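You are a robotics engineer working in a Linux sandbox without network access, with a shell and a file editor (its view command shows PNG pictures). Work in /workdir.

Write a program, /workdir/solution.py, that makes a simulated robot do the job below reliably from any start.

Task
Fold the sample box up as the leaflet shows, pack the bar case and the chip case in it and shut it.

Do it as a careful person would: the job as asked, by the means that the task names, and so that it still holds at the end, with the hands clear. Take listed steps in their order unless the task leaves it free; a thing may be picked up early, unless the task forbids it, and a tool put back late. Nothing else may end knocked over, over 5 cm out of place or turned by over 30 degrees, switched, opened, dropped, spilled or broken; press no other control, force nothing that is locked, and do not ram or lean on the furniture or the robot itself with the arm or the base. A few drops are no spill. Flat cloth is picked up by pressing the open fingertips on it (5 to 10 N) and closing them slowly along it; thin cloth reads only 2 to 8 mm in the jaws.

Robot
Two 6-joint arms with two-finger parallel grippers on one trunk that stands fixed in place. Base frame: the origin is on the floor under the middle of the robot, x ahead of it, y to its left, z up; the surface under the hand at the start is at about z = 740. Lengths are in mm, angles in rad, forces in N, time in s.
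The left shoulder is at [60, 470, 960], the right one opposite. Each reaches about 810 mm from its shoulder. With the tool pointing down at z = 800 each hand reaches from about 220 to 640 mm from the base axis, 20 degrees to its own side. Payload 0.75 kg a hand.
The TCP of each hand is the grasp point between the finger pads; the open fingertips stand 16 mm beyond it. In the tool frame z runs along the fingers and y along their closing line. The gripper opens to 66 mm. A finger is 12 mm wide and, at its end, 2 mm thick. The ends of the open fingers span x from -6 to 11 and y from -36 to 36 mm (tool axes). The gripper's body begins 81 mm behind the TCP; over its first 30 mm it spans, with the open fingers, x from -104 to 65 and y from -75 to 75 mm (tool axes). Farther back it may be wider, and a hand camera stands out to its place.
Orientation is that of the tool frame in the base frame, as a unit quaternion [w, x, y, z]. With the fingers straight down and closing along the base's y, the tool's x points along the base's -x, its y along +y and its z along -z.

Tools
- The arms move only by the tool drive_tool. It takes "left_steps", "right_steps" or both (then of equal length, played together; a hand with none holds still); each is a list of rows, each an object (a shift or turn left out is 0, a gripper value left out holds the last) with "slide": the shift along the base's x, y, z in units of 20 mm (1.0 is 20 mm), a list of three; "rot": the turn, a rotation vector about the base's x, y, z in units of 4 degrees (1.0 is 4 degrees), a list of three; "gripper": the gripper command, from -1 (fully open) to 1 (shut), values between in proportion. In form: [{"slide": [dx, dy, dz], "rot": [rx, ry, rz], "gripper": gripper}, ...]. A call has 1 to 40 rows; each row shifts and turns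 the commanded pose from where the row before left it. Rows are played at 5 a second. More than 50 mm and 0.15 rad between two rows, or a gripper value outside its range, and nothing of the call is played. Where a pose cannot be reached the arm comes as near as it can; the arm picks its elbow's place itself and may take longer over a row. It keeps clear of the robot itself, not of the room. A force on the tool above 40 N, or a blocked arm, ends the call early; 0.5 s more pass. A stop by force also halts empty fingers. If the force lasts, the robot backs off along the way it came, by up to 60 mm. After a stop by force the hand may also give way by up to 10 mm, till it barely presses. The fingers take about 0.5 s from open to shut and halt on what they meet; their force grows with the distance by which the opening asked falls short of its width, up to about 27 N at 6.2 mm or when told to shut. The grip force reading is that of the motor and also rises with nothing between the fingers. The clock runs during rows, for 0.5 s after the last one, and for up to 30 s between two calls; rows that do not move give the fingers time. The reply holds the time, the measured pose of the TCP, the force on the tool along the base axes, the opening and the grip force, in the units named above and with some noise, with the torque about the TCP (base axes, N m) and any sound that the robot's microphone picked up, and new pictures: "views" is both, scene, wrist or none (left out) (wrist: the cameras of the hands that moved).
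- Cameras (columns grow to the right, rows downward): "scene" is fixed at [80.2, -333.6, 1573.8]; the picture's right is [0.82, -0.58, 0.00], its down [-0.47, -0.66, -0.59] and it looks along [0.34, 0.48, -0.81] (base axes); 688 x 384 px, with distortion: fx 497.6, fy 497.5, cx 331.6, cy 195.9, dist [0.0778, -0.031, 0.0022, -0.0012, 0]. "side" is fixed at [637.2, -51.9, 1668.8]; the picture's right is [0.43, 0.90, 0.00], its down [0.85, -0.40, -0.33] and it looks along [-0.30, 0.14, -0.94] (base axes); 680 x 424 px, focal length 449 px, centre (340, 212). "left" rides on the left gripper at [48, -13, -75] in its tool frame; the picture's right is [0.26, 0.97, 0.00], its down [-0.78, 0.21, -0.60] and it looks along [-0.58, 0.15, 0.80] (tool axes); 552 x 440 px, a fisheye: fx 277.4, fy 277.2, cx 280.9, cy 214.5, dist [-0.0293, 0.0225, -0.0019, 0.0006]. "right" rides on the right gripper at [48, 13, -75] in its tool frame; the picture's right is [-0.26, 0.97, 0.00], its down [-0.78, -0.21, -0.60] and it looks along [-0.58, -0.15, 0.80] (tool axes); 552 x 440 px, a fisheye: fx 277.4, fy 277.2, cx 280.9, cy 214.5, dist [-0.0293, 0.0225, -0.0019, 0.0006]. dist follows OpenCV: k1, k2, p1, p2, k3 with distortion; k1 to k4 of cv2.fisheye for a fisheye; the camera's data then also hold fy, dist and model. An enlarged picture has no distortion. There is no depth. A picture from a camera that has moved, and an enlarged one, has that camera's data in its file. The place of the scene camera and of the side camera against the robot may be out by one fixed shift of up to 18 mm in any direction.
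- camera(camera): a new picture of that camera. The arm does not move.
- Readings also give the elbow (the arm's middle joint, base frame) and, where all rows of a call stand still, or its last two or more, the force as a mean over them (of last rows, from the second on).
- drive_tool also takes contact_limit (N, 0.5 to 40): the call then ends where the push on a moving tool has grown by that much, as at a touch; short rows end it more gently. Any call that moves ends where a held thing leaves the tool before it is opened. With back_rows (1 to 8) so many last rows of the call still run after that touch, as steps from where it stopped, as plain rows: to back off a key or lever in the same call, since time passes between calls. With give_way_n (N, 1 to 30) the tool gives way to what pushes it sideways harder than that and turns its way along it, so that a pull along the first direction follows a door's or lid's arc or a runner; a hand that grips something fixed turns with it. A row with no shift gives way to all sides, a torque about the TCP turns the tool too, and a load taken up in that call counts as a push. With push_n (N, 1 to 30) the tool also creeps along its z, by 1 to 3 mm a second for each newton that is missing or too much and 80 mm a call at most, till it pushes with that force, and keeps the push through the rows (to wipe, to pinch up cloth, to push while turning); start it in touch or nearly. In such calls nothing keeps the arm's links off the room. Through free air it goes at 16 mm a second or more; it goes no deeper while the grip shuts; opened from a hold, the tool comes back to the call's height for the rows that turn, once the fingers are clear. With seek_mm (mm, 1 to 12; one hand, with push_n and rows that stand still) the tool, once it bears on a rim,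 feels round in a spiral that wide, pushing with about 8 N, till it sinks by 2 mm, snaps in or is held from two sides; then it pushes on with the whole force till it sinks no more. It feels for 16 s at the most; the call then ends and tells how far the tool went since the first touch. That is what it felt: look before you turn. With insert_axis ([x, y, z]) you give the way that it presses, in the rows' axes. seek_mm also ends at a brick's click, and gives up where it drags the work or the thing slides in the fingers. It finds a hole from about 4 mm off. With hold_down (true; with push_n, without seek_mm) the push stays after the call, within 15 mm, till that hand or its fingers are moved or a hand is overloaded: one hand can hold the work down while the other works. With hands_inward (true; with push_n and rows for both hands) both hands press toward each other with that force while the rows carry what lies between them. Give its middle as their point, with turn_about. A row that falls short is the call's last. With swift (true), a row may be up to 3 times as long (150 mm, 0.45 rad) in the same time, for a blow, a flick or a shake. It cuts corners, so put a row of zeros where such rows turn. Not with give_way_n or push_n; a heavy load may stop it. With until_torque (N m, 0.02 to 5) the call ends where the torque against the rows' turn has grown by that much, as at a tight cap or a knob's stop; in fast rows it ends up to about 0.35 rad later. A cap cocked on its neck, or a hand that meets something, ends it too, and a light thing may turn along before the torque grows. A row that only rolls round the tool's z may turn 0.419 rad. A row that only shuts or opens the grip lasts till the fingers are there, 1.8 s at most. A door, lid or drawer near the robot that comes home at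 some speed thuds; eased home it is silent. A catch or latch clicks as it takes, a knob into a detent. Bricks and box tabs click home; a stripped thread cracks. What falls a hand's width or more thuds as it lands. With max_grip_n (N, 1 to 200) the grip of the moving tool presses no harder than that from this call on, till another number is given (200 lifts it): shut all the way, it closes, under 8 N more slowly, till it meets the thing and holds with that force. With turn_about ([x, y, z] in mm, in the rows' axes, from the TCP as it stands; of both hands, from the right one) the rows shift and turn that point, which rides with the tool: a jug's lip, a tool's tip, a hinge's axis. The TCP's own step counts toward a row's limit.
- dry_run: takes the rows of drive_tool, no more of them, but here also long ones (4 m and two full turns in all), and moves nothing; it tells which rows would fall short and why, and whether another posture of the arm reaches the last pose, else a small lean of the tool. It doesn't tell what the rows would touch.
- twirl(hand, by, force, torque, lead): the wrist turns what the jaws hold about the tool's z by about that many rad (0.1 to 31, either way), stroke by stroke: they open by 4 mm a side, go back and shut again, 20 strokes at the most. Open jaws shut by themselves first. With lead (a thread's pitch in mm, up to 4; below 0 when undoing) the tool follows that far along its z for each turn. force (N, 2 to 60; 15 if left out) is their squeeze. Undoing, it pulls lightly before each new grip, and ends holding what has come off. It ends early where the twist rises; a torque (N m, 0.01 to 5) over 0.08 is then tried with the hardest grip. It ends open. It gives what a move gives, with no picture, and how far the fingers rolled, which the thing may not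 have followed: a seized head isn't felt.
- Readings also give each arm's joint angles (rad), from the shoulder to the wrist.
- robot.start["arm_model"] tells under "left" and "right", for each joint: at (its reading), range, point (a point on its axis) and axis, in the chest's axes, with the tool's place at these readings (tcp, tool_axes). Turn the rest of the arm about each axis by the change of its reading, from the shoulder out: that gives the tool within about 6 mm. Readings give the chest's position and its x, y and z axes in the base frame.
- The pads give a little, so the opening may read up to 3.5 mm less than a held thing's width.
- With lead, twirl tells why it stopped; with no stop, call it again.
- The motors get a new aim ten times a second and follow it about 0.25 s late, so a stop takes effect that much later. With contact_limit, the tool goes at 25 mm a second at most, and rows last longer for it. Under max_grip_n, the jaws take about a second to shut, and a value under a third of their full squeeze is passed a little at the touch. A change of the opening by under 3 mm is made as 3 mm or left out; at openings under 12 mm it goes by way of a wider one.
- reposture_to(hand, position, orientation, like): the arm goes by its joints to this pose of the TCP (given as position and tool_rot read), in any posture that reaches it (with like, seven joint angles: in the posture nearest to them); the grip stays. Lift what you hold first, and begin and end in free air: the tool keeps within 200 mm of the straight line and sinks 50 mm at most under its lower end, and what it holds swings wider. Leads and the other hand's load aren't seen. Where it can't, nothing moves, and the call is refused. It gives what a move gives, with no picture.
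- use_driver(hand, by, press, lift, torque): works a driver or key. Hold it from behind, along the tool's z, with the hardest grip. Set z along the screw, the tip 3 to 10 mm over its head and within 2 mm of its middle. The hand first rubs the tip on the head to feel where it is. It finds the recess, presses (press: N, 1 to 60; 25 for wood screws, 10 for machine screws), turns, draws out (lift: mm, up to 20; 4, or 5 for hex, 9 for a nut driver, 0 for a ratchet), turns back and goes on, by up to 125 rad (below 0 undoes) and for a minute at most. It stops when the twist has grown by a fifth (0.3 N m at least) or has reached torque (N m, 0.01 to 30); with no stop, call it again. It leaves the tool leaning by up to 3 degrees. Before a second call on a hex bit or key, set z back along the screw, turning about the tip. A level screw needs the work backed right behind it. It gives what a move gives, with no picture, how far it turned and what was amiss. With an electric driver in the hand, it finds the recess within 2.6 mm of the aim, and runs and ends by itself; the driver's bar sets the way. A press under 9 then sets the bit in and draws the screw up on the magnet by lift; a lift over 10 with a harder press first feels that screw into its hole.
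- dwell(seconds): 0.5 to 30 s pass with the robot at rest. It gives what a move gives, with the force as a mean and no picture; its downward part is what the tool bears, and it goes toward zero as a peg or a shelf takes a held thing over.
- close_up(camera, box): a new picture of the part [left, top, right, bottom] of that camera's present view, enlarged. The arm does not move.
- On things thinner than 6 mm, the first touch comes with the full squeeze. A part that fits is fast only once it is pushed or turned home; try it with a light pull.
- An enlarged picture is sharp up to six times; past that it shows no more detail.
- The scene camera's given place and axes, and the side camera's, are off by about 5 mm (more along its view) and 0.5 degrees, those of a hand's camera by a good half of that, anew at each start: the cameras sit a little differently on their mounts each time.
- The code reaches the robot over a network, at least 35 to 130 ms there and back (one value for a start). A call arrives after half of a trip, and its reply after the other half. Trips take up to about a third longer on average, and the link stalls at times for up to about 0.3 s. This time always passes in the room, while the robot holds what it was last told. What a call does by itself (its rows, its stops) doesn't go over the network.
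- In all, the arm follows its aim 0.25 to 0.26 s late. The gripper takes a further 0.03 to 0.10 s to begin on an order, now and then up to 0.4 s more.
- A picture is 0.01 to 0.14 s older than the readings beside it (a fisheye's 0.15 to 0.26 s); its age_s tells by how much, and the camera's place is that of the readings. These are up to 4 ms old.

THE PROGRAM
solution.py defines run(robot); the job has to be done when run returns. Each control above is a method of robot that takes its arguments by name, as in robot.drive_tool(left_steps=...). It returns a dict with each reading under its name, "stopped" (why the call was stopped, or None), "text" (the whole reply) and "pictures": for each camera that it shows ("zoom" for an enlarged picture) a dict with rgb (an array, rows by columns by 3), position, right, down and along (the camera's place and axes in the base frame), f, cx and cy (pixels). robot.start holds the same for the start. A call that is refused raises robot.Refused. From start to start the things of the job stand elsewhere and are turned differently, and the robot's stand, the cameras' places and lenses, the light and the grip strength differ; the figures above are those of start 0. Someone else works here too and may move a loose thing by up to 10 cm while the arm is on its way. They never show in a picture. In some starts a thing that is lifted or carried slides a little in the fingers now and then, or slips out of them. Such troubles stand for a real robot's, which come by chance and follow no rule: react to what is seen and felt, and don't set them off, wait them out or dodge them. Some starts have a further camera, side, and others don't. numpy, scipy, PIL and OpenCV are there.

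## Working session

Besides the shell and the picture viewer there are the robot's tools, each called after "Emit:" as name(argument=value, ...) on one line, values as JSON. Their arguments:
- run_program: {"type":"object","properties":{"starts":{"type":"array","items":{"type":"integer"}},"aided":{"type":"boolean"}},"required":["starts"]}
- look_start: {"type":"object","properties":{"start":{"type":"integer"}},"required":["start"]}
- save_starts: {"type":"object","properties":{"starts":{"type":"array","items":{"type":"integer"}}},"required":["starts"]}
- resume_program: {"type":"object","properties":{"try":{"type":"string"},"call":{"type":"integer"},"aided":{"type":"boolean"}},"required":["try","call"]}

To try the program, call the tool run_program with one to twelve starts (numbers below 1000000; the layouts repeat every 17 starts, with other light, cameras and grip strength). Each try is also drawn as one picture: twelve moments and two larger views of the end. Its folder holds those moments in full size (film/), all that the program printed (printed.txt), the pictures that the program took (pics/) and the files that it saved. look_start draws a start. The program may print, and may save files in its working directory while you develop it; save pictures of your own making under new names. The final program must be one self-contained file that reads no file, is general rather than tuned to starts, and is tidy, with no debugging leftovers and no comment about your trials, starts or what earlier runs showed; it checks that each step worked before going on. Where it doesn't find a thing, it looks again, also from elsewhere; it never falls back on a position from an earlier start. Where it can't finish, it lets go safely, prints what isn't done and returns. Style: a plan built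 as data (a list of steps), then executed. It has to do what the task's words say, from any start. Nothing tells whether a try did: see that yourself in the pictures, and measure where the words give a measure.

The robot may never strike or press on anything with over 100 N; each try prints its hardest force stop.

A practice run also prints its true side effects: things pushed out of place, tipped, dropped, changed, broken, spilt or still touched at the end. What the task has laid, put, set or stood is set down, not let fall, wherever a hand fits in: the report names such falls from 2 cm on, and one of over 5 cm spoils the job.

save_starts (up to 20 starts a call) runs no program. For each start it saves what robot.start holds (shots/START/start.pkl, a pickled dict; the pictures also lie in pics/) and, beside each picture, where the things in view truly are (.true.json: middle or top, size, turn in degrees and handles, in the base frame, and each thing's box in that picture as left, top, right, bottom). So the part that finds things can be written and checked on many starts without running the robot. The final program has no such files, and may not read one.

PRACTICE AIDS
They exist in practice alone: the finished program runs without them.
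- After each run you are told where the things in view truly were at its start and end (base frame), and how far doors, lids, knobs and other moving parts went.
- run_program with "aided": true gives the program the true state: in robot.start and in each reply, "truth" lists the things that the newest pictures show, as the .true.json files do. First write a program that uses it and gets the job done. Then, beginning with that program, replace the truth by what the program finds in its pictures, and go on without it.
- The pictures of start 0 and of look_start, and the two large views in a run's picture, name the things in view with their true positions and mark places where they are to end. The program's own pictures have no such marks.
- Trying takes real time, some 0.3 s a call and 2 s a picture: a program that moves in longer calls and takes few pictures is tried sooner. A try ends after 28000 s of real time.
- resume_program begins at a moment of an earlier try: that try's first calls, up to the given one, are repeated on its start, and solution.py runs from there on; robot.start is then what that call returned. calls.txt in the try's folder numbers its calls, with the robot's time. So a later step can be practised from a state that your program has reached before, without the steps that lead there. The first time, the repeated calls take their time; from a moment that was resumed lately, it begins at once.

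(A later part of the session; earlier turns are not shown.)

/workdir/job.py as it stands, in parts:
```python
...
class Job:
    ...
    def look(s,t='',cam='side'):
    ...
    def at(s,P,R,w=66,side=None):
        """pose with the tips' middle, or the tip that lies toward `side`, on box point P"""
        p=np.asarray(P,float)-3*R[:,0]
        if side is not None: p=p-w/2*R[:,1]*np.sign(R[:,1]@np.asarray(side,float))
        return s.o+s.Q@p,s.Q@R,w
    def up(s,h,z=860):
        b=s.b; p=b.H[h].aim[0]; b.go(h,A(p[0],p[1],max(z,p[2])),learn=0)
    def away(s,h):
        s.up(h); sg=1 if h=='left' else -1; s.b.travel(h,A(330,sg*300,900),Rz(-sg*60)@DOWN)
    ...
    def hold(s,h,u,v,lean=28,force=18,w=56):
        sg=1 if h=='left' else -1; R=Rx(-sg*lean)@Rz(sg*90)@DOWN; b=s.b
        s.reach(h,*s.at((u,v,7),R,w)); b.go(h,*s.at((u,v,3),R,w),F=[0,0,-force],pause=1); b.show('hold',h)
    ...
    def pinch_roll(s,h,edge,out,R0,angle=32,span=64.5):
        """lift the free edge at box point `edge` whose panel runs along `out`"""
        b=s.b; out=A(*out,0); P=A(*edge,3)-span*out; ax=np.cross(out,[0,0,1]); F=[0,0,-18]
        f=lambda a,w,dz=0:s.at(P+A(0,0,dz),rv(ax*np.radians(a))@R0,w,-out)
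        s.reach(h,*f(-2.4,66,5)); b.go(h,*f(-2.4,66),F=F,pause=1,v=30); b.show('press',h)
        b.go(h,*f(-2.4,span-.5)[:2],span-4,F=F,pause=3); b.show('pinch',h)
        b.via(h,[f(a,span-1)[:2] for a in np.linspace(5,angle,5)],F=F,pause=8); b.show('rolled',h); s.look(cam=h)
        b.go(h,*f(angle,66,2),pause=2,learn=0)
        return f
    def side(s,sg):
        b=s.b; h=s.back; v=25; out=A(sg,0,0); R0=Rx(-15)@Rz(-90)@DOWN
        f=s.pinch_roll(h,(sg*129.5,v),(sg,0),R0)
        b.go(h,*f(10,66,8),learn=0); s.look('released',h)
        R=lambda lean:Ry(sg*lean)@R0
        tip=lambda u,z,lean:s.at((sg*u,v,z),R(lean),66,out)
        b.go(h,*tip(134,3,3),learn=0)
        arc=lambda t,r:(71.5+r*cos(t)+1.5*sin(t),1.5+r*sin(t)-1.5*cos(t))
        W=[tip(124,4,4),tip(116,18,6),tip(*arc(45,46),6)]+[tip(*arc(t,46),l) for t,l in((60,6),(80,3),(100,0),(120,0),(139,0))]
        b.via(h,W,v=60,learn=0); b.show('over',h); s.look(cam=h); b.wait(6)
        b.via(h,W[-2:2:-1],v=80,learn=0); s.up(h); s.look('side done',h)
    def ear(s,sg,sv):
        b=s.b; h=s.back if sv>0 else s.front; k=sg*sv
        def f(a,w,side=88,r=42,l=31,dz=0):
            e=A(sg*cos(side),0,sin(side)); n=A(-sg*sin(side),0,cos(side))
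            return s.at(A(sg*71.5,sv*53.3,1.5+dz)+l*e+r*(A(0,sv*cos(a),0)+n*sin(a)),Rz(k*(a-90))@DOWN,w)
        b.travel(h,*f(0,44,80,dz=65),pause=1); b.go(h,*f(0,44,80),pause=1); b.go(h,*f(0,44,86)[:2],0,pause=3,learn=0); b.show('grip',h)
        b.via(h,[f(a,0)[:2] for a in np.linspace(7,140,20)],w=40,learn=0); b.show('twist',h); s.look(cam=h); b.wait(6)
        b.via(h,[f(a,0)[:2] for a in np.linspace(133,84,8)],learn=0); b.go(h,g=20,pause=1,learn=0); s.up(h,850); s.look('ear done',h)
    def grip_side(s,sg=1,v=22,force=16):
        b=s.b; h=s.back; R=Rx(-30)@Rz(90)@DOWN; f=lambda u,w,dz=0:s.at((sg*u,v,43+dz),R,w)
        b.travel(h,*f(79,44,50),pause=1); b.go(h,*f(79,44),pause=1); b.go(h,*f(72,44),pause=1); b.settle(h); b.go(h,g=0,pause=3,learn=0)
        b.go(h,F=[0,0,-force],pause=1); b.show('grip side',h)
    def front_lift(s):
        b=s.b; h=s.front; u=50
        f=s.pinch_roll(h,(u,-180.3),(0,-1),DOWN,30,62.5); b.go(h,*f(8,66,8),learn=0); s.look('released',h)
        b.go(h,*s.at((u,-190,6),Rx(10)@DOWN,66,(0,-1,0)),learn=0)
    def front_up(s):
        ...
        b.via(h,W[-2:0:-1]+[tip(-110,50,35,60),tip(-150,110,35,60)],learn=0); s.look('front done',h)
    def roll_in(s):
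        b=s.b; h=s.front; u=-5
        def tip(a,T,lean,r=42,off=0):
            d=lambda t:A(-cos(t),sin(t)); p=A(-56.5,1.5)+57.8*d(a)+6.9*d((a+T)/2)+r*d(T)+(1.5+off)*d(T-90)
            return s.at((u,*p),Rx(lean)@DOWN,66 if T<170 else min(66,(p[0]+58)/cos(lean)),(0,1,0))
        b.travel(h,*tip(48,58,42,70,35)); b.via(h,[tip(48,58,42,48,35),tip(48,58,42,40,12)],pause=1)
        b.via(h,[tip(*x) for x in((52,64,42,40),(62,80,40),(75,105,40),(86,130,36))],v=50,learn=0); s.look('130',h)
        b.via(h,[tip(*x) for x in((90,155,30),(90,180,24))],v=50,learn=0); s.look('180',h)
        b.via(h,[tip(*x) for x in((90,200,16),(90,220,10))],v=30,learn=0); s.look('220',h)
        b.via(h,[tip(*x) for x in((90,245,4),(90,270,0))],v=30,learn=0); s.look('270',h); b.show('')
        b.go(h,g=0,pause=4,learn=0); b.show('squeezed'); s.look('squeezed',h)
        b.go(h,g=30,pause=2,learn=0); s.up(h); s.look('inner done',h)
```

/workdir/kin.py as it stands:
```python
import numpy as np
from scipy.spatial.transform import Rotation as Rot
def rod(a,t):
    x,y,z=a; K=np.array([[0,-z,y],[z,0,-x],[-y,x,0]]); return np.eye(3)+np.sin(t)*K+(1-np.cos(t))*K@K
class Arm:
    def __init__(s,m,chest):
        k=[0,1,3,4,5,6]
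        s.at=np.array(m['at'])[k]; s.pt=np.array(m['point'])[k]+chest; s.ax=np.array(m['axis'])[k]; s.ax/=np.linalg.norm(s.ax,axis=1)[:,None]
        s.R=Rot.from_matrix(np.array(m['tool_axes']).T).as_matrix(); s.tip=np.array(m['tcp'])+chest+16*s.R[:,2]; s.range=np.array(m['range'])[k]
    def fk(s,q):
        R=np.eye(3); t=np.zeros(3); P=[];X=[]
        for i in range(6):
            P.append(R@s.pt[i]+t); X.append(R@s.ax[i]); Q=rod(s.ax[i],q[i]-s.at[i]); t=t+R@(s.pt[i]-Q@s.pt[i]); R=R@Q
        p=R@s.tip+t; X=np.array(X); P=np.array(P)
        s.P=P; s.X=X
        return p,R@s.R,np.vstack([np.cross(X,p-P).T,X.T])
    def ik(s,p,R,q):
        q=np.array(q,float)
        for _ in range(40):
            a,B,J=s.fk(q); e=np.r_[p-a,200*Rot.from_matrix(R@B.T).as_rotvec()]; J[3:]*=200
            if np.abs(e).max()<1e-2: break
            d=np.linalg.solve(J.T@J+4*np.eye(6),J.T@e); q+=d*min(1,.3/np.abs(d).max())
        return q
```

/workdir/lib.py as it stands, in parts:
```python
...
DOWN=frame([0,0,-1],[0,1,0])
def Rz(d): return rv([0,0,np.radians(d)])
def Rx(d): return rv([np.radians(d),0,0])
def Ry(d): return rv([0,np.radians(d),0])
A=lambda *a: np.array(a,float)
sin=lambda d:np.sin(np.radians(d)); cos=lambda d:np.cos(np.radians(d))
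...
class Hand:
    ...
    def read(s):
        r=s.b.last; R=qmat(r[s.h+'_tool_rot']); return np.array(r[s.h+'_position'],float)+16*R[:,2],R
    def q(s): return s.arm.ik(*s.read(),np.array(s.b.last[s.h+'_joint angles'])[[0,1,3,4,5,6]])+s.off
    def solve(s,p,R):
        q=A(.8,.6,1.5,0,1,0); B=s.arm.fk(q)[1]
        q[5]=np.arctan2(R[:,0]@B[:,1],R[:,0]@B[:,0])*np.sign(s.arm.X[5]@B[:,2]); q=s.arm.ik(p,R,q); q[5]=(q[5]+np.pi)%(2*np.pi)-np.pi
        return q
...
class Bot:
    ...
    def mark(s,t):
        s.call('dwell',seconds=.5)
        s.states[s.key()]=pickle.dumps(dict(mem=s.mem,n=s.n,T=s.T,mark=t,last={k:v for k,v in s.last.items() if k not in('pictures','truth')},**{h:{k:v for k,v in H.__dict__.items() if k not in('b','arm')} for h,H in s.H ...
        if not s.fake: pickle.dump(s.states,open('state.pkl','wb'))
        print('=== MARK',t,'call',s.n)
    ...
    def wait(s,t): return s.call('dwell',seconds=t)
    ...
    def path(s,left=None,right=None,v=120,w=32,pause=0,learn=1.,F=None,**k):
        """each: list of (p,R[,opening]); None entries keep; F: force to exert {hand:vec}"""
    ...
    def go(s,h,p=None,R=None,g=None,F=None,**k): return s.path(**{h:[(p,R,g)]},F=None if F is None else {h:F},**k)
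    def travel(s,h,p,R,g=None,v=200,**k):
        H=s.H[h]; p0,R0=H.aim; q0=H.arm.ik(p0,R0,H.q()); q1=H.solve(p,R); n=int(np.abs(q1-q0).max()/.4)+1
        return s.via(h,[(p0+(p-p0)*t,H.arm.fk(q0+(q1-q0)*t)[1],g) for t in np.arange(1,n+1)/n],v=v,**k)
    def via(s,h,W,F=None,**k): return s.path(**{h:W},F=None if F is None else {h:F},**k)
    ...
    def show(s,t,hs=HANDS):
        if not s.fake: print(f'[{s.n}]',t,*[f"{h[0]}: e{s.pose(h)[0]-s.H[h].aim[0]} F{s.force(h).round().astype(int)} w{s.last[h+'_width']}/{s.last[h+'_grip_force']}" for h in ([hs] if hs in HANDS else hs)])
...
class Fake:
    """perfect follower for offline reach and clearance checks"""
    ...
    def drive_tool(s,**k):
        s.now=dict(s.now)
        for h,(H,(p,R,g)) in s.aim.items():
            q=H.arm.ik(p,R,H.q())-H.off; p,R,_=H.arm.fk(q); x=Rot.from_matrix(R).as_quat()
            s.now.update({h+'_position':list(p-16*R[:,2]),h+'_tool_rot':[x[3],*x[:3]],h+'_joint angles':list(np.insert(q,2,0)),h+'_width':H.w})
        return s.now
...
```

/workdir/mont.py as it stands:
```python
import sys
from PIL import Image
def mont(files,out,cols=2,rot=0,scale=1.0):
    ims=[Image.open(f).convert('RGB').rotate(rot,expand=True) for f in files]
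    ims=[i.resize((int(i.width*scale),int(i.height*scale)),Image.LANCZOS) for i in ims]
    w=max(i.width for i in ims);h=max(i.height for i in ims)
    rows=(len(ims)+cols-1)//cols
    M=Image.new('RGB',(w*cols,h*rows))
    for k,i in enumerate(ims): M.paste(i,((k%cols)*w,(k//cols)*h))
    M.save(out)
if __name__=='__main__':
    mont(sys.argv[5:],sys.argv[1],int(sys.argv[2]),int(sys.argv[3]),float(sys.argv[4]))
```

Emit:
resume_program(try="runs/028_start13", call=159, aided=true)

```text
start 13: the program ran to its end; ended at 320 s after 19 calls; force stops 0; side effects: sample box inner is still touched; sample box right side is still touched; picture: runs/030_start13/film.png
truly, at the start (base frame, mm): sample box middle [324.0, 120.0, 741.0], turned -2.0 degrees; bar case middle [367.0, -175.0, 748.0], turned -153.0 degrees; sample box inside top [324.0, 122.0, 743.0], turned -2.0 degrees; chip case middle [540.0, -120.0, 748.0], turned -175.0 degrees; sample box inner wall middle [320.0, -30.0, 741.0], turned to -0.0 degrees (shut 90.0, open 0.0); sample box wall top middle [321.0, 2.0, 741.0], turned to -0.0 degrees (shut 90.0, open 0.0); sample box front wall middle [322.0, 35.0, 741.0], turned to -0.0 degrees (shut 90.0, open 0.0); sample box left side middle [224.0, 123.0, 741.0], turned to -0.0 degrees (shut 90.0, open 0.0); sample box left front ear middle [221.0, 41.0, 741.0], turned to -0.0 degrees (shut 90.0, open 0.0); sample box right front ear middle [422.0, 35.0, 741.0], turned to -0.0 degrees (shut 90.0, open 0.0); sample box left back ear middle [226.0, 206.0, 741.0], turned to 0.0 degrees (shut 90.0, open 0.0); sample box back wall middle [327.0, 206.0, 741.0], turned to -0.0 degrees (shut 90.0, open 0.0); sample box right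 side middle [425.0, 117.0, 741.0], turned to -0.0 degrees (shut 90.0, open 0.0); sample box right back ear middle [427.0, 200.0, 741.0], turned to 0.0 degrees (shut 90.0, open 0.0); sample box left lid wing middle [243.0, 292.0, 741.0], turned to 0.0 degrees (shut 90.0, open 0.0); sample box lid middle [330.0, 286.0, 741.0], turned to -0.0 degrees (shut 90.0, open 0.0)
truly, at the end (base frame, mm): sample box middle [365.0, 33.0, 741.0], turned -3.0 degrees; bar case middle [319.0, -342.0, 748.0], turned -90.0 degrees; sample box inside top [365.0, 35.0, 743.0], turned -3.0 degrees; chip case middle [540.0, -120.0, 748.0], turned -175.0 degrees; sample box wall top middle [361.0, -21.0, 803.0], turned to 22.8 degrees (shut 90.0, open 0.0); sample box inner wall middle [363.0, 7.0, 796.0], turned to 87.3 degrees (shut 90.0, open 0.0); sample box front wall middle [361.0, -23.0, 771.0], turned to 90.5 degrees (shut 90.0, open 0.0); sample box right side middle [436.0, 29.0, 771.0], turned to 90.6 degrees (shut 90.0, open 0.0); sample box right back ear middle [411.0, 90.0, 770.0], turned to 78.2 degrees (shut 90.0, open 0.0); sample box right front ear middle [403.0, -22.0, 770.0], turned to 90.1 degrees (shut 90.0, open 0.0); sample box left front ear middle [315.0, -16.0, 775.0], turned to 92.2 degrees (shut 90.0, open 0.0); sample box left side middle [289.0, 38.0, 770.0], turned to 81.0 degrees (shut 90.0, open 0.0); sample box back wall middle [370.0, 119.0, 741.0], turned to 0.2 degrees (shut 90.0, open 0.0); sample box left back ear middle [321.0, 94.0, 775.0], turned to 81.9 degrees (shut 90.0, open 0.0); sample box right lid wing middle [462.0, 197.0, 742.0], turned to 0.1 degrees (shut 90.0, open 0.0); sample box lid middle [375.0, 199.0, 742.0], turned to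 -0.1 degrees (shut 90.0, open 0.0)
truly, parts that move: sample box inner wall turns from 90 (shut) to 0 (open) degrees: -0 at the start, -0 to 87.3 on the way, 87.3 at the end; sample box wall top turns from 90 (shut) to 0 (open) degrees: -0 at the start, -0 to 30.4 on the way, 22.8 at the end; sample box front wall turns from 90 (shut) to 0 (open) degrees: -0 at the start, -0 to 90.5 on the way, 90.5 at the end; sample box left side turns from 90 (shut) to 0 (open) degrees: -0 at the start, -0 to 81 on the way, 81 at the end; sample box left front ear turns from 90 (shut) to 0 (open) degrees: -0 at the start, -0 to 94.8 on the way, 92.2 at the end; sample box right front ear turns from 90 (shut) to 0 (open) degrees: -0 at the start, -0 to 90.2 on the way, 90.1 at the end; sample box left back ear turns from 90 (shut) to 0 (open) degrees: 0 at the start, 0 to 81.9 on the way, 81.9 at the end; sample box back wall turns from 90 (shut) to 0 (open) degrees: -0 at the start, -0 to 0.2 on the way, 0.2 at the end
resumed from /workdir/runs/028_start13/state.pkl 159
     130 [365.0, 33.0, 741.0] -3.0 0 fw=90 iw=20 lbe=82 lfe=92 ls=78 rbe=78 rfe=90 rs=91 wt=11
     150 [365.0, 33.0, 741.0] -3.0 0 fw=90 iw=26 lbe=82 lfe=94 ls=78 rbe=78 rfe=90 rs=91 wt=28
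[165]  r: e[ 2.  -2.5  1.6] F[ -6 -10   2] w65.8/0.1
     165 [365.0, 33.0, 741.0] -3.0 0 fw=90 iw=39 lbe=82 lfe=95 ls=78 rbe=78 rfe=90 rs=91 wt=30
[167]  r: e[ 1.9 -2.1  3. ] F[ -6 -11   4] w65.8/0.0
     180 [365.0, 33.0, 741.0] -3.0 0 fw=90 iw=55 lbe=82 lfe=94 ls=79 rbe=78 rfe=90 rs=91 wt=29
[171]  r: e[ 2.6 -1.7  4.9] F[ -6 -10   5] w52.6/0.0
     195 [365.0, 33.0, 741.0] -3.0 0 fw=90 iw=72 lbe=82 lfe=93 ls=79 rbe=78 rfe=90 rs=91 wt=24
[173]  r: e[3.4 0.4 8.8] F[ -7 -12   7] w49.5/0.0
     210 [365.0, 33.0, 741.0] -3.0 0 fw=90 iw=84 lbe=82 lfe=92 ls=80 rbe=78 rfe=90 rs=91 wt=22
[177]  r: e[ 3.6  2.4 12.7] F[ -6 -10   9] w45.8/0.2
=== MARK t210 call 178
```

```bash
cd /workdir; ls runs/030_start13/pics/*.png | tr '\n' ' '; python3 mont.py a.png 2 0 1 $(ls runs/030_start13/pics/*left.png | sed -n '2p;4p') $(ls runs/030_start13/pics/*zoom*.png)
```

```text
runs/030_start13/pics/202_right.png runs/030_start13/pics/204_left.png runs/030_start13/pics/206_left.png runs/030_start13/pics/207_scene.png runs/030_start13/pics/208_zoom.png runs/030_start13/pics/210_left.png runs/030_start13/pics/212_left.png runs/030_start13/pics/213_scene.png runs/030_start13/pics/214_zoom.png runs/030_start13/pics/216_left.png 
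```

View /workdir/a.png

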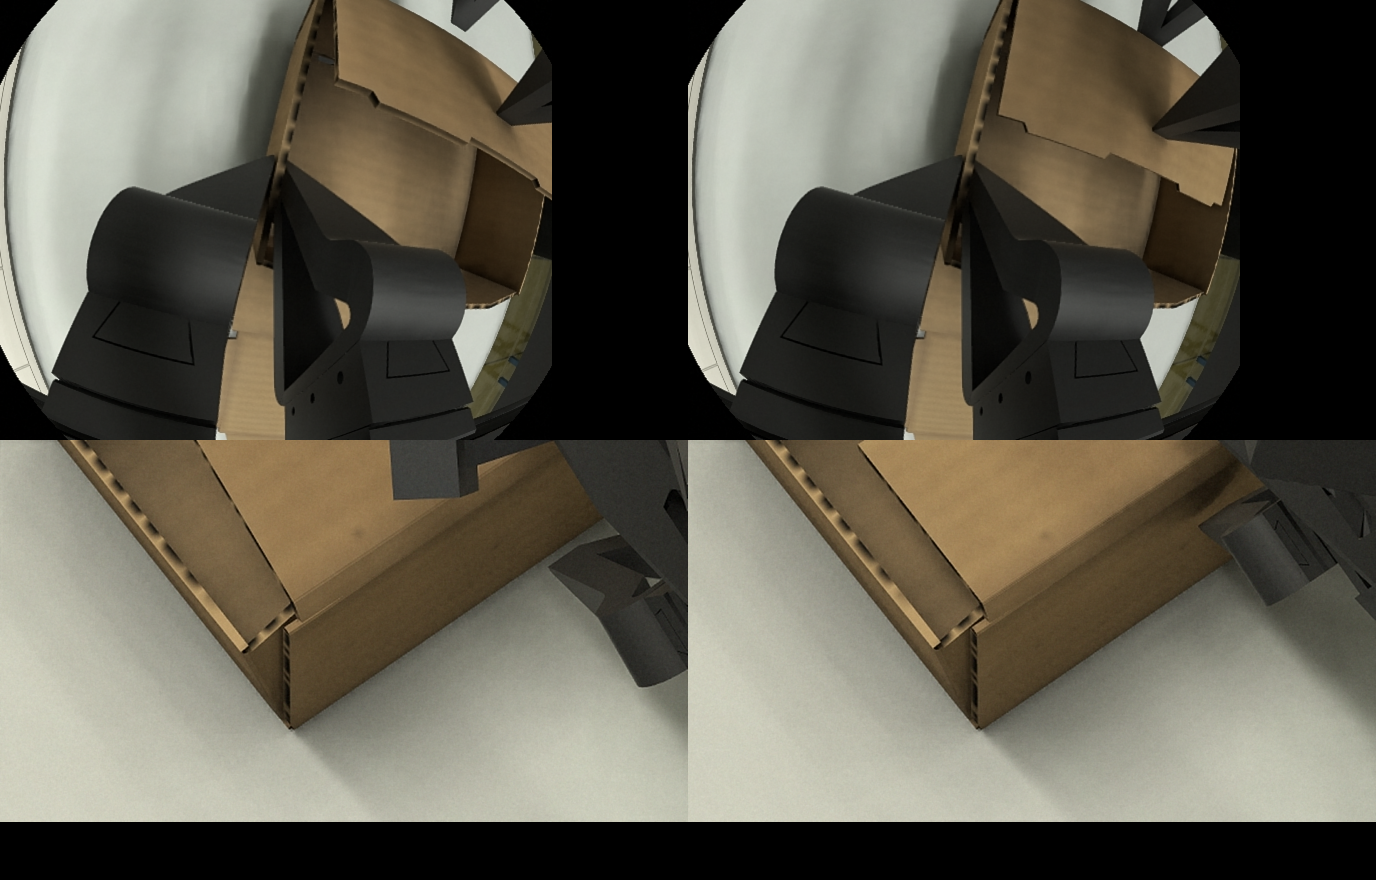

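```bash
cd /workdir
cat > solution.py <<'EOF'
import sys; sys.path.insert(0,'/workdir')
from job import *
def run(robot):
    j=s=Job(robot); b=j.b; h='left'; sg=-1; v=10; out=A(sg,0,0); R0=Rx(-15)@Rz(-90)@DOWN
    R=lambda lean:Ry(sg*lean)@R0
    tip=lambda u,z,lean:s.at((sg*u,v,z),R(lean),66,out)
    arc=lambda t,r:(71.5+r*cos(t)+1.5*sin(t),1.5+r*sin(t)-1.5*cos(t))
    if b.fake: j.away('right'); b.travel(h,*tip(100,110,0))
    b.via(h,[tip(100,110,0),tip(*arc(55,48),3)]+[tip(*arc(t,46),0) for t in(80,100,120,139)],v=80,learn=0); s.look('139',h); b.show('',h)
    for t,l in((147,-3),(155,-6),(165,-10)):
        b.go(h,*tip(*arc(t,46),l),v=40,learn=0); s.look(str(t),h); b.show('',h)
    for w in(5,10,20):
        b.wait(w); b.via(h,[tip(*arc(t,46),0) for t in(140,110,90,65)],v=80,learn=0); s.look('free',h)
        if w<20: b.via(h,[tip(*arc(t,46),l) for t,l in((90,0),(110,0),(140,0),(165,-10))],v=80,learn=0)
if __name__=='__main__': run(Fake())
EOF
python3 solution.py
```

```text
(no output)
```

Emit:
resume_program(try="runs/024_start13", call=74, aided=true)

```text
start 13: the program ran to its end; ended at 171 s after 19 calls; force stops 0; side effects: sample box inner is still touched; picture: runs/031_start13/film.png
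truly, at the start (base frame, mm): sample box middle [324.0, 120.0, 741.0], turned -2.0 degrees; bar case middle [367.0, -175.0, 748.0], turned -153.0 degrees; sample box inside top [324.0, 122.0, 743.0], turned -2.0 degrees; chip case middle [540.0, -120.0, 748.0], turned -175.0 degrees; sample box inner wall middle [320.0, -30.0, 741.0], turned to -0.0 degrees (shut 90.0, open 0.0); sample box wall top middle [321.0, 2.0, 741.0], turned to -0.0 degrees (shut 90.0, open 0.0); sample box front wall middle [322.0, 35.0, 741.0], turned to -0.0 degrees (shut 90.0, open 0.0); sample box left side middle [224.0, 123.0, 741.0], turned to -0.0 degrees (shut 90.0, open 0.0); sample box left front ear middle [221.0, 41.0, 741.0], turned to -0.0 degrees (shut 90.0, open 0.0); sample box right front ear middle [422.0, 35.0, 741.0], turned to -0.0 degrees (shut 90.0, open 0.0); sample box left back ear middle [226.0, 206.0, 741.0], turned to 0.0 degrees (shut 90.0, open 0.0); sample box back wall middle [327.0, 206.0, 741.0], turned to -0.0 degrees (shut 90.0, open 0.0); sample box right side middle [425.0, 117.0, 741.0], turned to -0.0 degrees (shut 90.0, open 0.0); sample box right back ear middle [427.0, 200.0, 741.0], turned to 0.0 degrees (shut 90.0, open 0.0); sample box left lid wing middle [243.0, 292.0, 741.0], turned to 0.0 degrees (shut 90.0, open 0.0); sample box lid middle [330.0, 286.0, 741.0], turned to -0.0 degrees (shut 90.0, open 0.0)
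truly, at the end (base frame, mm): sample box middle [369.0, 28.0, 742.0], turned -4.0 degrees; bar case middle [319.0, -342.0, 748.0], turned -90.0 degrees; sample box inside top [369.0, 30.0, 743.0], turned -4.0 degrees; chip case middle [540.0, -120.0, 748.0], turned -175.0 degrees; sample box wall top middle [360.0, -90.0, 741.0], turned to -0.9 degrees (shut 90.0, open 0.0); sample box inner wall middle [357.0, -122.0, 741.0], turned to 1.0 degrees (shut 90.0, open 0.0); sample box left side middle [301.0, 33.0, 771.0], turned to 95.8 degrees (shut 90.0, open 0.0); sample box front wall middle [362.0, -57.0, 741.0], turned to -0.0 degrees (shut 90.0, open 0.0); sample box left back ear middle [288.0, 110.0, 772.0], turned to -40.2 degrees (shut 90.0, open 0.0); sample box right front ear middle [441.0, -60.0, 770.0], turned to 0.0 degrees (shut 90.0, open 0.0); sample box left front ear middle [276.0, -41.0, 772.0], turned to -40.0 degrees (shut 90.0, open 0.0); sample box back wall middle [376.0, 114.0, 742.0], turned to 0.0 degrees (shut 90.0, open 0.0); sample box right side middle [447.0, 22.0, 770.0], turned to 75.6 degrees (shut 90.0, open 0.0); sample box right back ear middle [454.0, 104.0, 770.0], turned to 0.2 degrees (shut 90.0, open 0.0); sample box left lid wing middle [295.0, 203.0, 742.0], turned to 0.1 degrees (shut 90.0, open 0.0); sample box lid middle [382.0, 194.0, 742.0], turned to 0.0 degrees (shut 90.0, open 0.0)
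truly, parts that move: sample box inner wall turns from 90 (shut) to 0 (open) degrees: -0 at the start, -0 to 1.1 on the way, 1 at the end; sample box wall top turns from 90 (shut) to 0 (open) degrees: -0 at the start, -0.9 to -0 on the way, -0.9 at the end; sample box front wall turns from 90 (shut) to 0 (open) degrees: -0 at the start, -0 to -0 on the way, -0 at the end; sample box left side turns from 90 (shut) to 0 (open) degrees: -0 at the start, -0 to 160.6 on the way, 95.8 at the end; sample box left front ear turns from 90 (shut) to 0 (open) degrees: -0 at the start, -70.9 to -0 on the way, -40 at the end; sample box right front ear turns from 90 (shut) to 0 (open) degrees: -0 at the start, -0 to -0 on the way, 0 at the end; sample box left back ear turns from 90 (shut) to 0 (open) degrees: 0 at the start, -71.2 to 0 on the way, -40.2 at the end; sample box back wall turns from 90 (shut) to 0 (open) degrees: -0 at the start, -0 to 0.1 on the way, 0 at the end
resumed from /workdir/runs/024_start13/state.pkl 74
     139 [368.0, 29.0, 741.0] -4.0 0 lbe=-2 lfe=-2 ls=137 rs=76
[76]  l: e[-4.1  0.3  0.7] F[-10   9   4] w66.0/0.0
     147 [368.0, 29.0, 741.0] -4.0 0 lbe=-6 lfe=-6 ls=140 rs=76
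[78]  l: e[-6.4 -0.1  3.9] F[-14  13  10] w66.0/0.7
     155 [368.0, 29.0, 741.0] -4.0 0 lbe=-12 lfe=-12 ls=143 rs=76
[80]  l: e[-7.9 -0.5  7.4] F[-17  17  14] w66.0/0.3
     165 [368.0, 29.0, 741.0] -4.0 0 lbe=-22 lfe=-22 ls=148 rs=76
[82]  l: e[-8.7 -0.3 11.8] F[-21  22  22] w66.0/0.0
     free [368.0, 29.0, 742.0] -4.0 0 lbe=-23 lfe=-23 ls=91 rs=76
     free [369.0, 28.0, 742.0] -4.0 0 lbe=-37 lfe=-37 ls=95 rs=76
     free [369.0, 28.0, 742.0] -4.0 0 lbe=-40 lfe=-40 ls=96 rs=76
```

```bash
cd /workdir
python3 - <<'EOF'
s=open('job.py').read()
s=s.replace("""        b.via(h,W,v=60,learn=0); b.show('over',h); s.look(cam=h); b.wait(6)
        b.via(h,W[-2:2:-1],v=80,learn=0); s.up(h); s.look('side done',h)""","""        b.via(h,W,v=60,learn=0); b.go(h,*tip(*arc(150,46),-5),F=s.Q@A(-sg*sin(146),0,cos(146))*10,v=30,pause=1); b.show('over',h); s.look(cam=h); b.wait(10); s.look(cam=h)
        b.via(h,W[:3:-1],v=80,learn=0); s.up(h); s.look('side done',h)""")
s=s.replace("b.travel(h,*f(0,44,80,dz=65),pause=1); b.go(h,*f(0,44,80),pause=1); b.go(h,*f(0,44,86)[:2],0,pause=3,learn=0); b.show('grip',h)","b.travel(h,*f(-10,50,dz=65),pause=1); b.go(h,*f(-10,50),pause=1); b.go(h,g=0,pause=3,learn=0)")
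s=s.replace("np.linspace(7,140,20)],w=40,learn=0); b.show('twist',h); s.look(cam=h); b.wait(6)","np.linspace(-3,140,20)],w=40,learn=0); b.wait(10)")
s=s.replace("np.linspace(133,84,8)","np.linspace(133,86,8)")
s=s.replace("b.travel(h,*f(79,44,50),pause=1); b.go(h,*f(79,44),pause=1); b.go(h,*f(72,44),pause=1)","b.travel(h,*f(72,44,50),pause=1); b.go(h,*f(72,44),pause=1)")
s=s.replace("(0,-1),DOWN,30,62.5)","(0,-1),DOWN,28,62.5)")
s=s.replace("min(66,(p[0]+58)/cos(lean))","min(66,(p[0]+60)/cos(lean))")
s=s.replace("b.go(h,g=30,pause=2,learn=0); s.up(h); s.look('inner done',h)","b.go(h,g=b.last[h+'_width']+20,pause=2,learn=0); s.up(h); s.look('inner done',h)")
s=s.replace("b.show('press',h)","").replace("; b.show('pinch',h)","").replace("pause=1,v=30); \n","pause=1,v=30)\n")
open('job.py','w').write(s)
EOF
cat > solution.py <<'EOF'
import sys; sys.path.insert(0,'/workdir')
from job import *
def run(robot):
    j=Job(robot); b=j.b
    j.hold('right',0,-120); j.look()
    j.side(1); b.mark('side1'); j.side(-1); b.mark('side2')
    j.ear(-1,1); j.ear(1,1); b.mark('backears')
    j.away('left'); j.away('right'); j.hold('left',0,100); j.look()
    j.ear(1,-1); j.ear(-1,-1); b.mark('ears')
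    j.b.travel('right',*j.at((50,-150,90),DOWN)); j.front_lift(); j.up('left'); j.grip_side(); b.mark('gripside')
    j.front_up(); b.mark('frontup'); j.roll_in(); b.mark('front')
if __name__=='__main__': run(Fake())
EOF
python3 solution.py
```

```text
=== MARK side1 call 17
=== MARK side2 call 31
REACH [33] left 439 q5 0.85 lim -0.49 [ 1.   0.5  1.7  0.   0.9 -3.5]
REACH [34] left 434 q5 0.85 lim -0.49 [ 1.   0.5  1.7  0.   0.9 -3.5]
REACH [35] left 520 q5 0.86 lim -3.09 [ 1.   0.8  1.3  0.   1.1 -6.1]
REACH [37] left 520 q5 1.02 lim -3.03 [ 0.9  0.7  1.4  0.   1.  -5.3]
REACH [38] left 498 q5 1.02 lim -2.21 [ 0.9  0.7  1.4  0.   1.  -5.3]
REACH [39] left 508 q5 1.06 lim -2.21 [ 0.9  0.6  1.3  0.   1.2 -5.3]
REACH [40] left 550 q5 1.2 lim -2.12 [ 0.7  0.8  1.1 -0.   1.3 -1. ]
REACH [42] left 546 q5 1.16 lim -4.23 [ 0.7  0.9  1.1 -0.   1.2 -7.3]
REACH [43] left 543 q5 1.16 lim -4.23 [ 0.7  0.9  1.1 -0.   1.2 -7.3]
REACH [44] left 570 q5 1.1 lim -4.16 [ 0.9  1.   0.9  0.   1.3 -4.5]
REACH [46] left 568 q5 1.14 lim -2.45 [ 0.9  0.8  1.2  0.   1.1 -5.5]
REACH [47] left 536 q5 1.14 lim -2.45 [ 0.9  0.8  1.2  0.   1.1 -5.5]
REACH [48] left 546 q5 1.18 lim -2.45 [ 0.9  0.7  1.1  0.   1.3 -5.5]
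=== MARK backears call 49
REACH [50] left 548 q5 1.34 lim -2.45 [ 0.9  0.7  1.1  0.   1.3 -5.5]
REACH [51] left 544 q5 1.07 lim -2.35 [ 0.6 -0.   2.1 -0.   1.1 -0.5]
REACH [55] left 410 q5 0.61 lim -3.62 [0.7 0.5 1.9 0.7 0.6 1.7]
REACH [58] left 409 q5 0.51 lim -7.99 [  0.7   0.6   1.9   0.9   0.5 -11. ]
REACH [59] left 409 q5 0.5 lim -8.01 [  0.7   0.6   1.9   0.9   0.5 -11.1]
=== MARK ears call 76
REACH [86] left 418 q5 0.54 lim -7.92 [  0.7   0.4   1.8   0.6   0.7 -10.7]
REACH [87] left 513 q5 0.73 lim -7.56 [0.7 0.7 1.3 0.5 0.8 2. ]
REACH [91] left 511 q5 0.75 lim -13.92 [  0.7   0.8   1.3   0.6   0.7 -17. ]
REACH [92] left 509 q5 0.75 lim -13.92 [  0.7   0.8   1.3   0.6   0.7 -17. ]
REACH [93] left 509 q5 0.75 lim -13.92 [  0.7   0.8   1.3   0.6   0.7 -17. ]
=== MARK gripside call 94
=== MARK frontup call 101
=== MARK front call 111
```

Emit:
resume_program(try="runs/024_start13", call=30, aided=true)

```text
start 13: the program ran to its end; ended at 350 s after 143 calls; force stops 0; side effects: sample box right side is still touched; picture: runs/032_start13/film.png
truly, at the start (base frame, mm): sample box middle [324.0, 120.0, 741.0], turned -2.0 degrees; bar case middle [367.0, -175.0, 748.0], turned -153.0 degrees; sample box inside top [324.0, 122.0, 743.0], turned -2.0 degrees; chip case middle [540.0, -120.0, 748.0], turned -175.0 degrees; sample box inner wall middle [320.0, -30.0, 741.0], turned to -0.0 degrees (shut 90.0, open 0.0); sample box wall top middle [321.0, 2.0, 741.0], turned to -0.0 degrees (shut 90.0, open 0.0); sample box front wall middle [322.0, 35.0, 741.0], turned to -0.0 degrees (shut 90.0, open 0.0); sample box left side middle [224.0, 123.0, 741.0], turned to -0.0 degrees (shut 90.0, open 0.0); sample box left front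 ear middle [221.0, 41.0, 741.0], turned to -0.0 degrees (shut 90.0, open 0.0); sample box right front ear middle [422.0, 35.0, 741.0], turned to -0.0 degrees (shut 90.0, open 0.0); sample box left back ear middle [226.0, 206.0, 741.0], turned to 0.0 degrees (shut 90.0, open 0.0); sample box back wall middle [327.0, 206.0, 741.0], turned to -0.0 degrees (shut 90.0, open 0.0); sample box right side middle [425.0, 117.0, 741.0], turned to -0.0 degrees (shut 90.0, open 0.0); sample box right back ear middle [427.0, 200.0, 741.0], turned to 0.0 degrees (shut 90.0, open 0.0); sample box left lid wing middle [243.0, 292.0, 741.0], turned to 0.0 degrees (shut 90.0, open 0.0); sample box lid middle [330.0, 286.0, 741.0], turned to -0.0 degrees (shut 90.0, open 0.0)
truly, at the end (base frame, mm): sample box middle [364.0, 33.0, 741.0], turned -3.0 degrees; bar case middle [319.0, -342.0, 748.0], turned -90.0 degrees; sample box inside top [365.0, 35.0, 743.0], turned -3.0 degrees; chip case middle [540.0, -120.0, 748.0], turned -175.0 degrees; sample box right side middle [436.0, 29.0, 771.0], turned to 90.7 degrees (shut 90.0, open 0.0); sample box right back ear middle [409.0, 87.0, 770.0], turned to 83.3 degrees (shut 90.0, open 0.0); sample box inner wall middle [361.0, -35.0, 812.0], turned to 34.0 degrees (shut 90.0, open 0.0); sample box wall top middle [359.0, -59.0, 790.0], turned to 55.3 degrees (shut 90.0, open 0.0); sample box right front ear middle [403.0, -23.0, 770.0], turned to 87.8 degrees (shut 90.0, open 0.0); sample box back wall middle [369.0, 119.0, 741.0], turned to 0.2 degrees (shut 90.0, open 0.0); sample box front wall middle [360.0, -42.0, 764.0], turned to 51.3 degrees (shut 90.0, open 0.0); sample box left front ear middle [319.0, -19.0, 771.0],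 turned to 87.3 degrees (shut 90.0, open 0.0); sample box left back ear middle [325.0, 92.0, 770.0], turned to 82.8 degrees (shut 90.0, open 0.0); sample box left side middle [293.0, 37.0, 771.0], turned to 90.0 degrees (shut 90.0, open 0.0); sample box right lid wing middle [461.0, 197.0, 742.0], turned to 0.1 degrees (shut 90.0, open 0.0); sample box lid middle [374.0, 199.0, 742.0], turned to 0.0 degrees (shut 90.0, open 0.0)
truly, parts that move: sample box inner wall turns from 90 (shut) to 0 (open) degrees: -0 at the start, -0 to 63.6 on the way, 34 at the end; sample box wall top turns from 90 (shut) to 0 (open) degrees: -0 at the start, -0.9 to 98 on the way, 55.3 at the end; sample box front wall turns from 90 (shut) to 0 (open) degrees: -0 at the start, -6 to 90.5 on the way, 51.3 at the end; sample box left side turns from 90 (shut) to 0 (open) degrees: -0 at the start, -0 to 150.6 on the way, 90 at the end; sample box left front ear turns from 90 (shut) to 0 (open) degrees: -0 at the start, -35.7 to 139.5 on the way, 87.3 at the end; sample box right front ear turns from 90 (shut) to 0 (open) degrees: -0 at the start, -15.1 to 140.3 on the way, 87.8 at the end; sample box left back ear turns from 90 (shut) to 0 (open) degrees: 0 at the start, -36.1 to 139.9 on the way, 82.8 at the end; sample box back wall turns from 90 (shut) to 0 (open) degrees: -0 at the start, -0.8 to 0.9 on the way, 0.2 at the end
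, 30.0, 741.0] -3.0 0 ls=36 rbe=-2 rs=85
     released [364.0, 30.0, 742.0] -3.0 0 ls=14 rbe=-2 rs=85
CLEAR [69] hands 67 slab 7 table 68
[71] over l: e[-3.3 -2.2  4.3] F[-20  12  19] w66.0/1.2
      [365.0, 30.0, 741.0] -3.0 0 lbe=-12 lfe=-12 ls=144 rbe=-2 rs=85
      [366.0, 30.0, 741.0] -3.0 0 lbe=-36 lfe=-36 ls=151 rbe=-2 rs=85
     side done [366.0, 30.0, 742.0] -3.0 0 lbe=-16 lfe=-16 ls=89 rbe=-2 rs=85
=== MARK side2 call 78
     ear done [365.0, 30.0, 742.0] -3.0 0 lbe=83 lfe=-16 ls=89 rbe=-2 rs=85
     ear done [366.0, 29.0, 742.0] -3.0 0 lbe=83 lfe=-16 ls=89 rbe=84 rs=86
=== MARK backears call 97
[104] hold l: e[0.6 0.3 2.6] F[ 5 -2 19] w55.7/0.2
      [365.0, 28.0, 742.0] -4.0 0 lbe=83 lfe=-16 ls=89 rbe=83 rs=86
     ear done [366.0, 28.0, 741.0] -3.0 0 lbe=83 ls=89 rbe=83 rfe=83 rs=86
     ear done [366.0, 28.0, 741.0] -3.0 0 lbe=83 lfe=83 ls=90 rbe=83 rfe=83 rs=86
=== MARK ears call 124
[133] rolled r: e[-0.2 -1.1 -0.4] F[-16 -20  26] w58.7/0.1
      [366.0, 28.0, 742.0] -3.0 0 iw=25 lbe=83 lfe=83 rbe=83 rfe=83 wt=6
     released [366.0, 28.0, 742.0] -3.0 0 iw=8 lbe=83 lfe=83 rbe=83 rfe=83
[145] grip side l: e[-2.3  0.1  0.4] F[ 12 -12  14] w2.0/33.0
=== MARK gripside call 146
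     under [366.0, 30.0, 741.0] -3.0 0 iw=9 lbe=83 lfe=83 ls=90 rbe=83 rfe=83 rs=92
     lifted [365.0, 31.0, 741.0] -3.0 0 fw=16 iw=21 lbe=83 lfe=83 ls=90 rbe=83 rfe=84 rs=91 wt=11
[152] up l: e[-3.   2.1  0.5] F[ 6 -6 15] w1.8/33.1 r: e[ 4.4 -4.4  1.7] F[ -7 -10   1] w51.9/0.9
     up [365.0, 31.0, 741.0] -3.0 0 fw=88 iw=10 lbe=83 lfe=89 ls=86 rbe=83 rfe=90 rs=90
     front done [364.0, 32.0, 741.0] -3.0 0 fw=49 iw=10 lbe=83 lfe=84 ls=86 rbe=83 rfe=88 rs=91
=== MARK frontup call 157
     130 [364.0, 32.0, 742.0] -3.0 0 fw=90 iw=22 lbe=83 lfe=91 ls=84 rbe=83 rfe=90 rs=91 wt=12
     180 [364.0, 32.0, 741.0] -3.0 0 fw=90 iw=24 lbe=83 lfe=94 ls=86 rbe=83 rfe=90 rs=91 wt=59
     220 [364.0, 33.0, 741.0] -3.0 0 fw=90 iw=24 lbe=83 lfe=93 ls=90 rbe=83 rfe=90 rs=91 wt=95
     270 [365.0, 35.0, 741.0] -4.0 0 fw=90 iw=62 lbe=83 lfe=90 ls=90 rbe=83 rfe=90 rs=91 wt=98
[167]  l: e[-2.8  4.1  0.3] F[ 4 -1 16] w2.0/33.1 r: e[ 3.2  7.6 16. ] F[-5 -7 11] w18.0/32.8
[168] squeezed l: e[-2.9  4.   0.3] F[ 4 -1 15] w2.0/32.7 r: e[ 3.2  7.3 16. ] F[ 0  2 13] w17.6/33.2
     squeezed [365.0, 35.0, 741.0] -4.0 0 fw=90 iw=62 lbe=83 lfe=90 ls=90 rbe=83 rfe=90 rs=91 wt=98
     inner done [364.0, 33.0, 741.0] -3.0 0 fw=51 iw=34 lbe=83 lfe=87 ls=90 rbe=83 rfe=88 rs=91 wt=55
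=== MARK front call 173
```

```bash
cd /workdir
python3 - <<'EOF'
s=open('job.py').read()
a=s.index("    def roll_in(s):")
s=s[:a]+'''    def roll_in(s):
        b=s.b; h=s.front; u=-5
        def tip(a,T,lean,r=44,off=0):
            d=lambda t:A(-cos(t),sin(t)); p=A(-56.5,1.5)+57.8*d(a)+6.9*d(a+np.clip(T-a-22,0,95))+r*d(T)+(1.5+off)*d(T-90)
            return s.at((u,*p),Rx(lean)@DOWN,66 if T<170 else min(66,(p[0]+60)/cos(lean)),(0,1,0))
        b.travel(h,*tip(48,58,42,70,35)); b.via(h,[tip(48,58,42,48,35),tip(48,58,42,40,12)],pause=1)
        b.via(h,[tip(*x) for x in((52,64,42,40),(62,80,40),(75,105,40),(86,130,36),(90,155,30,46),(90,175,25,47))],v=50,learn=0); s.look('175',h); b.show('',h)
        b.via(h,[tip(90,T,np.interp(T,(175,235),(25,0)),49) for T in range(180,251,5)],v=25,learn=0,pause=2); s.look('250',h); b.show('',h); b.mark('t250')
    def lock(s):
        b=s.b; h=s.front; u=-5
        f=lambda lean,w,z=13:s.at((u,-58,z),Rx(lean)@DOWN,w,(0,-1,0))
        for lean,w in((8,22),(16,15),(22,10)):
            b.go(h,*f(lean,w)[:2],w-6,w=10,learn=0,pause=1); s.look(f'lean {lean}',h); b.show('',h)
        b.go(h,g=0,pause=3,learn=0); s.look('shut',h); b.show('',h)
        b.go(h,*f(-5,10)[:2],learn=0,pause=1); s.look('back',h); b.show('',h)
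        b.go(h,g=b.last[h+'_width']+20,pause=2,learn=0); s.up(h); s.look('inner done',h)
'''
open('job.py','w').write(s)
s=open('lib.py').read()
s=s.replace("""q=s.arm.ik(p,R,q); q[5]=(q[5]+np.pi)%(2*np.pi)-np.pi""","""q=s.arm.ik(p,R,q); q[5]=(q[5]+np.pi)%(2*np.pi)-np.pi""")
s=s.replace("""            q=H.arm.ik(p,R,H.q())-H.off; p,R,_=H.arm.fk(q)""","""            q=H.solve(p,R)-H.off; p,R,_=H.arm.fk(q)""")
open('lib.py','w').write(s)
EOF
cat > solution.py <<'EOF'
import sys; sys.path.insert(0,'/workdir')
from job import *
def run(robot):
    j=Job(robot); b=j.b
    j.roll_in(); j.lock(); b.mark('front')
if __name__=='__main__': run(Fake('frontup'))
EOF
python3 solution.py
```

```text
resumed from /workdir/runs/032_start13/state.pkl 157
CLEAR [161] hands 3 slab 116 table 97
=== MARK t250 call 162
CLEAR [163] hands 11 slab 116 table 91
CLEAR [167] hands 3 slab 115 table 77
CLEAR [168] hands 3 slab 117 table 94
CLEAR [169] hands 4 slab 120 table 115
=== MARK front call 170
```

Emit:
resume_program(try="runs/032_start13", call=157, aided=true)

```text
start 13: the program ran to its end; ended at 345 s after 7 calls; force stops 0; side effects: sample box front is still touched; sample box inner is still touched; sample box right side is still touched; picture: runs/033_start13/film.png
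truly, at the start (base frame, mm): sample box middle [324.0, 120.0, 741.0], turned -2.0 degrees; bar case middle [367.0, -175.0, 748.0], turned -153.0 degrees; sample box inside top [324.0, 122.0, 743.0], turned -2.0 degrees; chip case middle [540.0, -120.0, 748.0], turned -175.0 degrees; sample box inner wall middle [320.0, -30.0, 741.0], turned to -0.0 degrees (shut 90.0, open 0.0); sample box wall top middle [321.0, 2.0, 741.0], turned to -0.0 degrees (shut 90.0, open 0.0); sample box front wall middle [322.0, 35.0, 741.0], turned to -0.0 degrees (shut 90.0, open 0.0); sample box left side middle [224.0, 123.0, 741.0], turned to -0.0 degrees (shut 90.0, open 0.0); sample box left front ear middle [221.0, 41.0, 741.0], turned to -0.0 degrees (shut 90.0, open 0.0); sample box right front ear middle [422.0, 35.0, 741.0], turned to -0.0 degrees (shut 90.0, open 0.0); sample box left back ear middle [226.0, 206.0, 741.0], turned to 0.0 degrees (shut 90.0, open 0.0); sample box back wall middle [327.0, 206.0, 741.0], turned to -0.0 degrees (shut 90.0, open 0.0); sample box right side middle [425.0, 117.0, 741.0], turned to -0.0 degrees (shut 90.0, open 0.0); sample box right back ear middle [427.0, 200.0, 741.0], turned to 0.0 degrees (shut 90.0, open 0.0); sample box left lid wing middle [243.0, 292.0, 741.0], turned to 0.0 degrees (shut 90.0, open 0.0); sample box lid middle [330.0, 286.0, 741.0], turned to -0.0 degrees (shut 90.0, open 0.0)
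truly, at the end (base frame, mm): sample box middle [364.0, 32.0, 741.0], turned -3.0 degrees; bar case middle [319.0, -342.0, 748.0], turned -90.0 degrees; sample box inside top [364.0, 34.0, 743.0], turned -3.0 degrees; chip case middle [540.0, -120.0, 748.0], turned -175.0 degrees; sample box inner wall middle [362.0, -5.0, 773.0], turned to 55.8 degrees (shut 90.0, open 0.0); sample box front wall middle [361.0, -24.0, 771.0], turned to 90.4 degrees (shut 90.0, open 0.0); sample box wall top middle [361.0, -20.0, 799.0], turned to 97.6 degrees (shut 90.0, open 0.0); sample box right side middle [435.0, 28.0, 771.0], turned to 90.6 degrees (shut 90.0, open 0.0); sample box right front ear middle [403.0, -23.0, 770.0], turned to 89.9 degrees (shut 90.0, open 0.0); sample box left front ear middle [319.0, -19.0, 770.0], turned to 89.9 degrees (shut 90.0, open 0.0); sample box right back ear middle [409.0, 86.0, 770.0], turned to 83.3 degrees (shut 90.0, open 0.0); sample box left side middle [293.0, 36.0, 771.0], turned to 90.3 degrees (shut 90.0, open 0.0); sample box back wall middle [369.0, 118.0, 741.0], turned to 0.0 degrees (shut 90.0, open 0.0); sample box left back ear middle [325.0, 91.0, 770.0], turned to 82.9 degrees (shut 90.0, open 0.0); sample box right lid wing middle [460.0, 196.0, 742.0], turned to 0.1 degrees (shut 90.0, open 0.0); sample box lid middle [373.0, 198.0, 742.0], turned to 0.1 degrees (shut 90.0, open 0.0)
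truly, parts that move: sample box inner wall turns from 90 (shut) to 0 (open) degrees: -0 at the start, -0 to 55.9 on the way, 55.8 at the end; sample box wall top turns from 90 (shut) to 0 (open) degrees: -0 at the start, -0.9 to 97.7 on the way, 97.6 at the end; sample box front wall turns from 90 (shut) to 0 (open) degrees: -0 at the start, -6 to 90.5 on the way, 90.4 at the end; sample box left side turns from 90 (shut) to 0 (open) degrees: -0 at the start, -0 to 150.6 on the way, 90.3 at the end; sample box left front ear turns from 90 (shut) to 0 (open) degrees: -0 at the start, -35.7 to 139.5 on the way, 89.9 at the end; sample box right front ear turns from 90 (shut) to 0 (open) degrees: -0 at the start, -15.1 to 140.3 on the way, 89.9 at the end; sample box left back ear turns from 90 (shut) to 0 (open) degrees: 0 at the start, -36.1 to 139.9 on the way, 82.9 at the end; sample box back wall turns from 90 (shut) to 0 (open) degrees: -0 at the start, -0.8 to 0.9 on the way, 0 at the end
resumed from /workdir/runs/032_start13/state.pkl 157
     175 [364.0, 32.0, 741.0] -3.0 0 fw=90 iw=24 lbe=83 lfe=94 ls=86 rbe=83 rfe=90 rs=91 wt=57
[161]  r: e[ 2.9 -1.   3.5] F[ -6 -10   2] w62.5/0.1
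CLEAR [162] hands 3 slab 116 table 97
STOP stopped in row 17 (right hand): the held thing left the tool; the commanded pose is now the measured one
     stop [364.0, 32.0, 741.0] -3.0 0 fw=90 iw=56 lbe=83 lfe=90 ls=90 rbe=83 rfe=90 rs=91 wt=98
```

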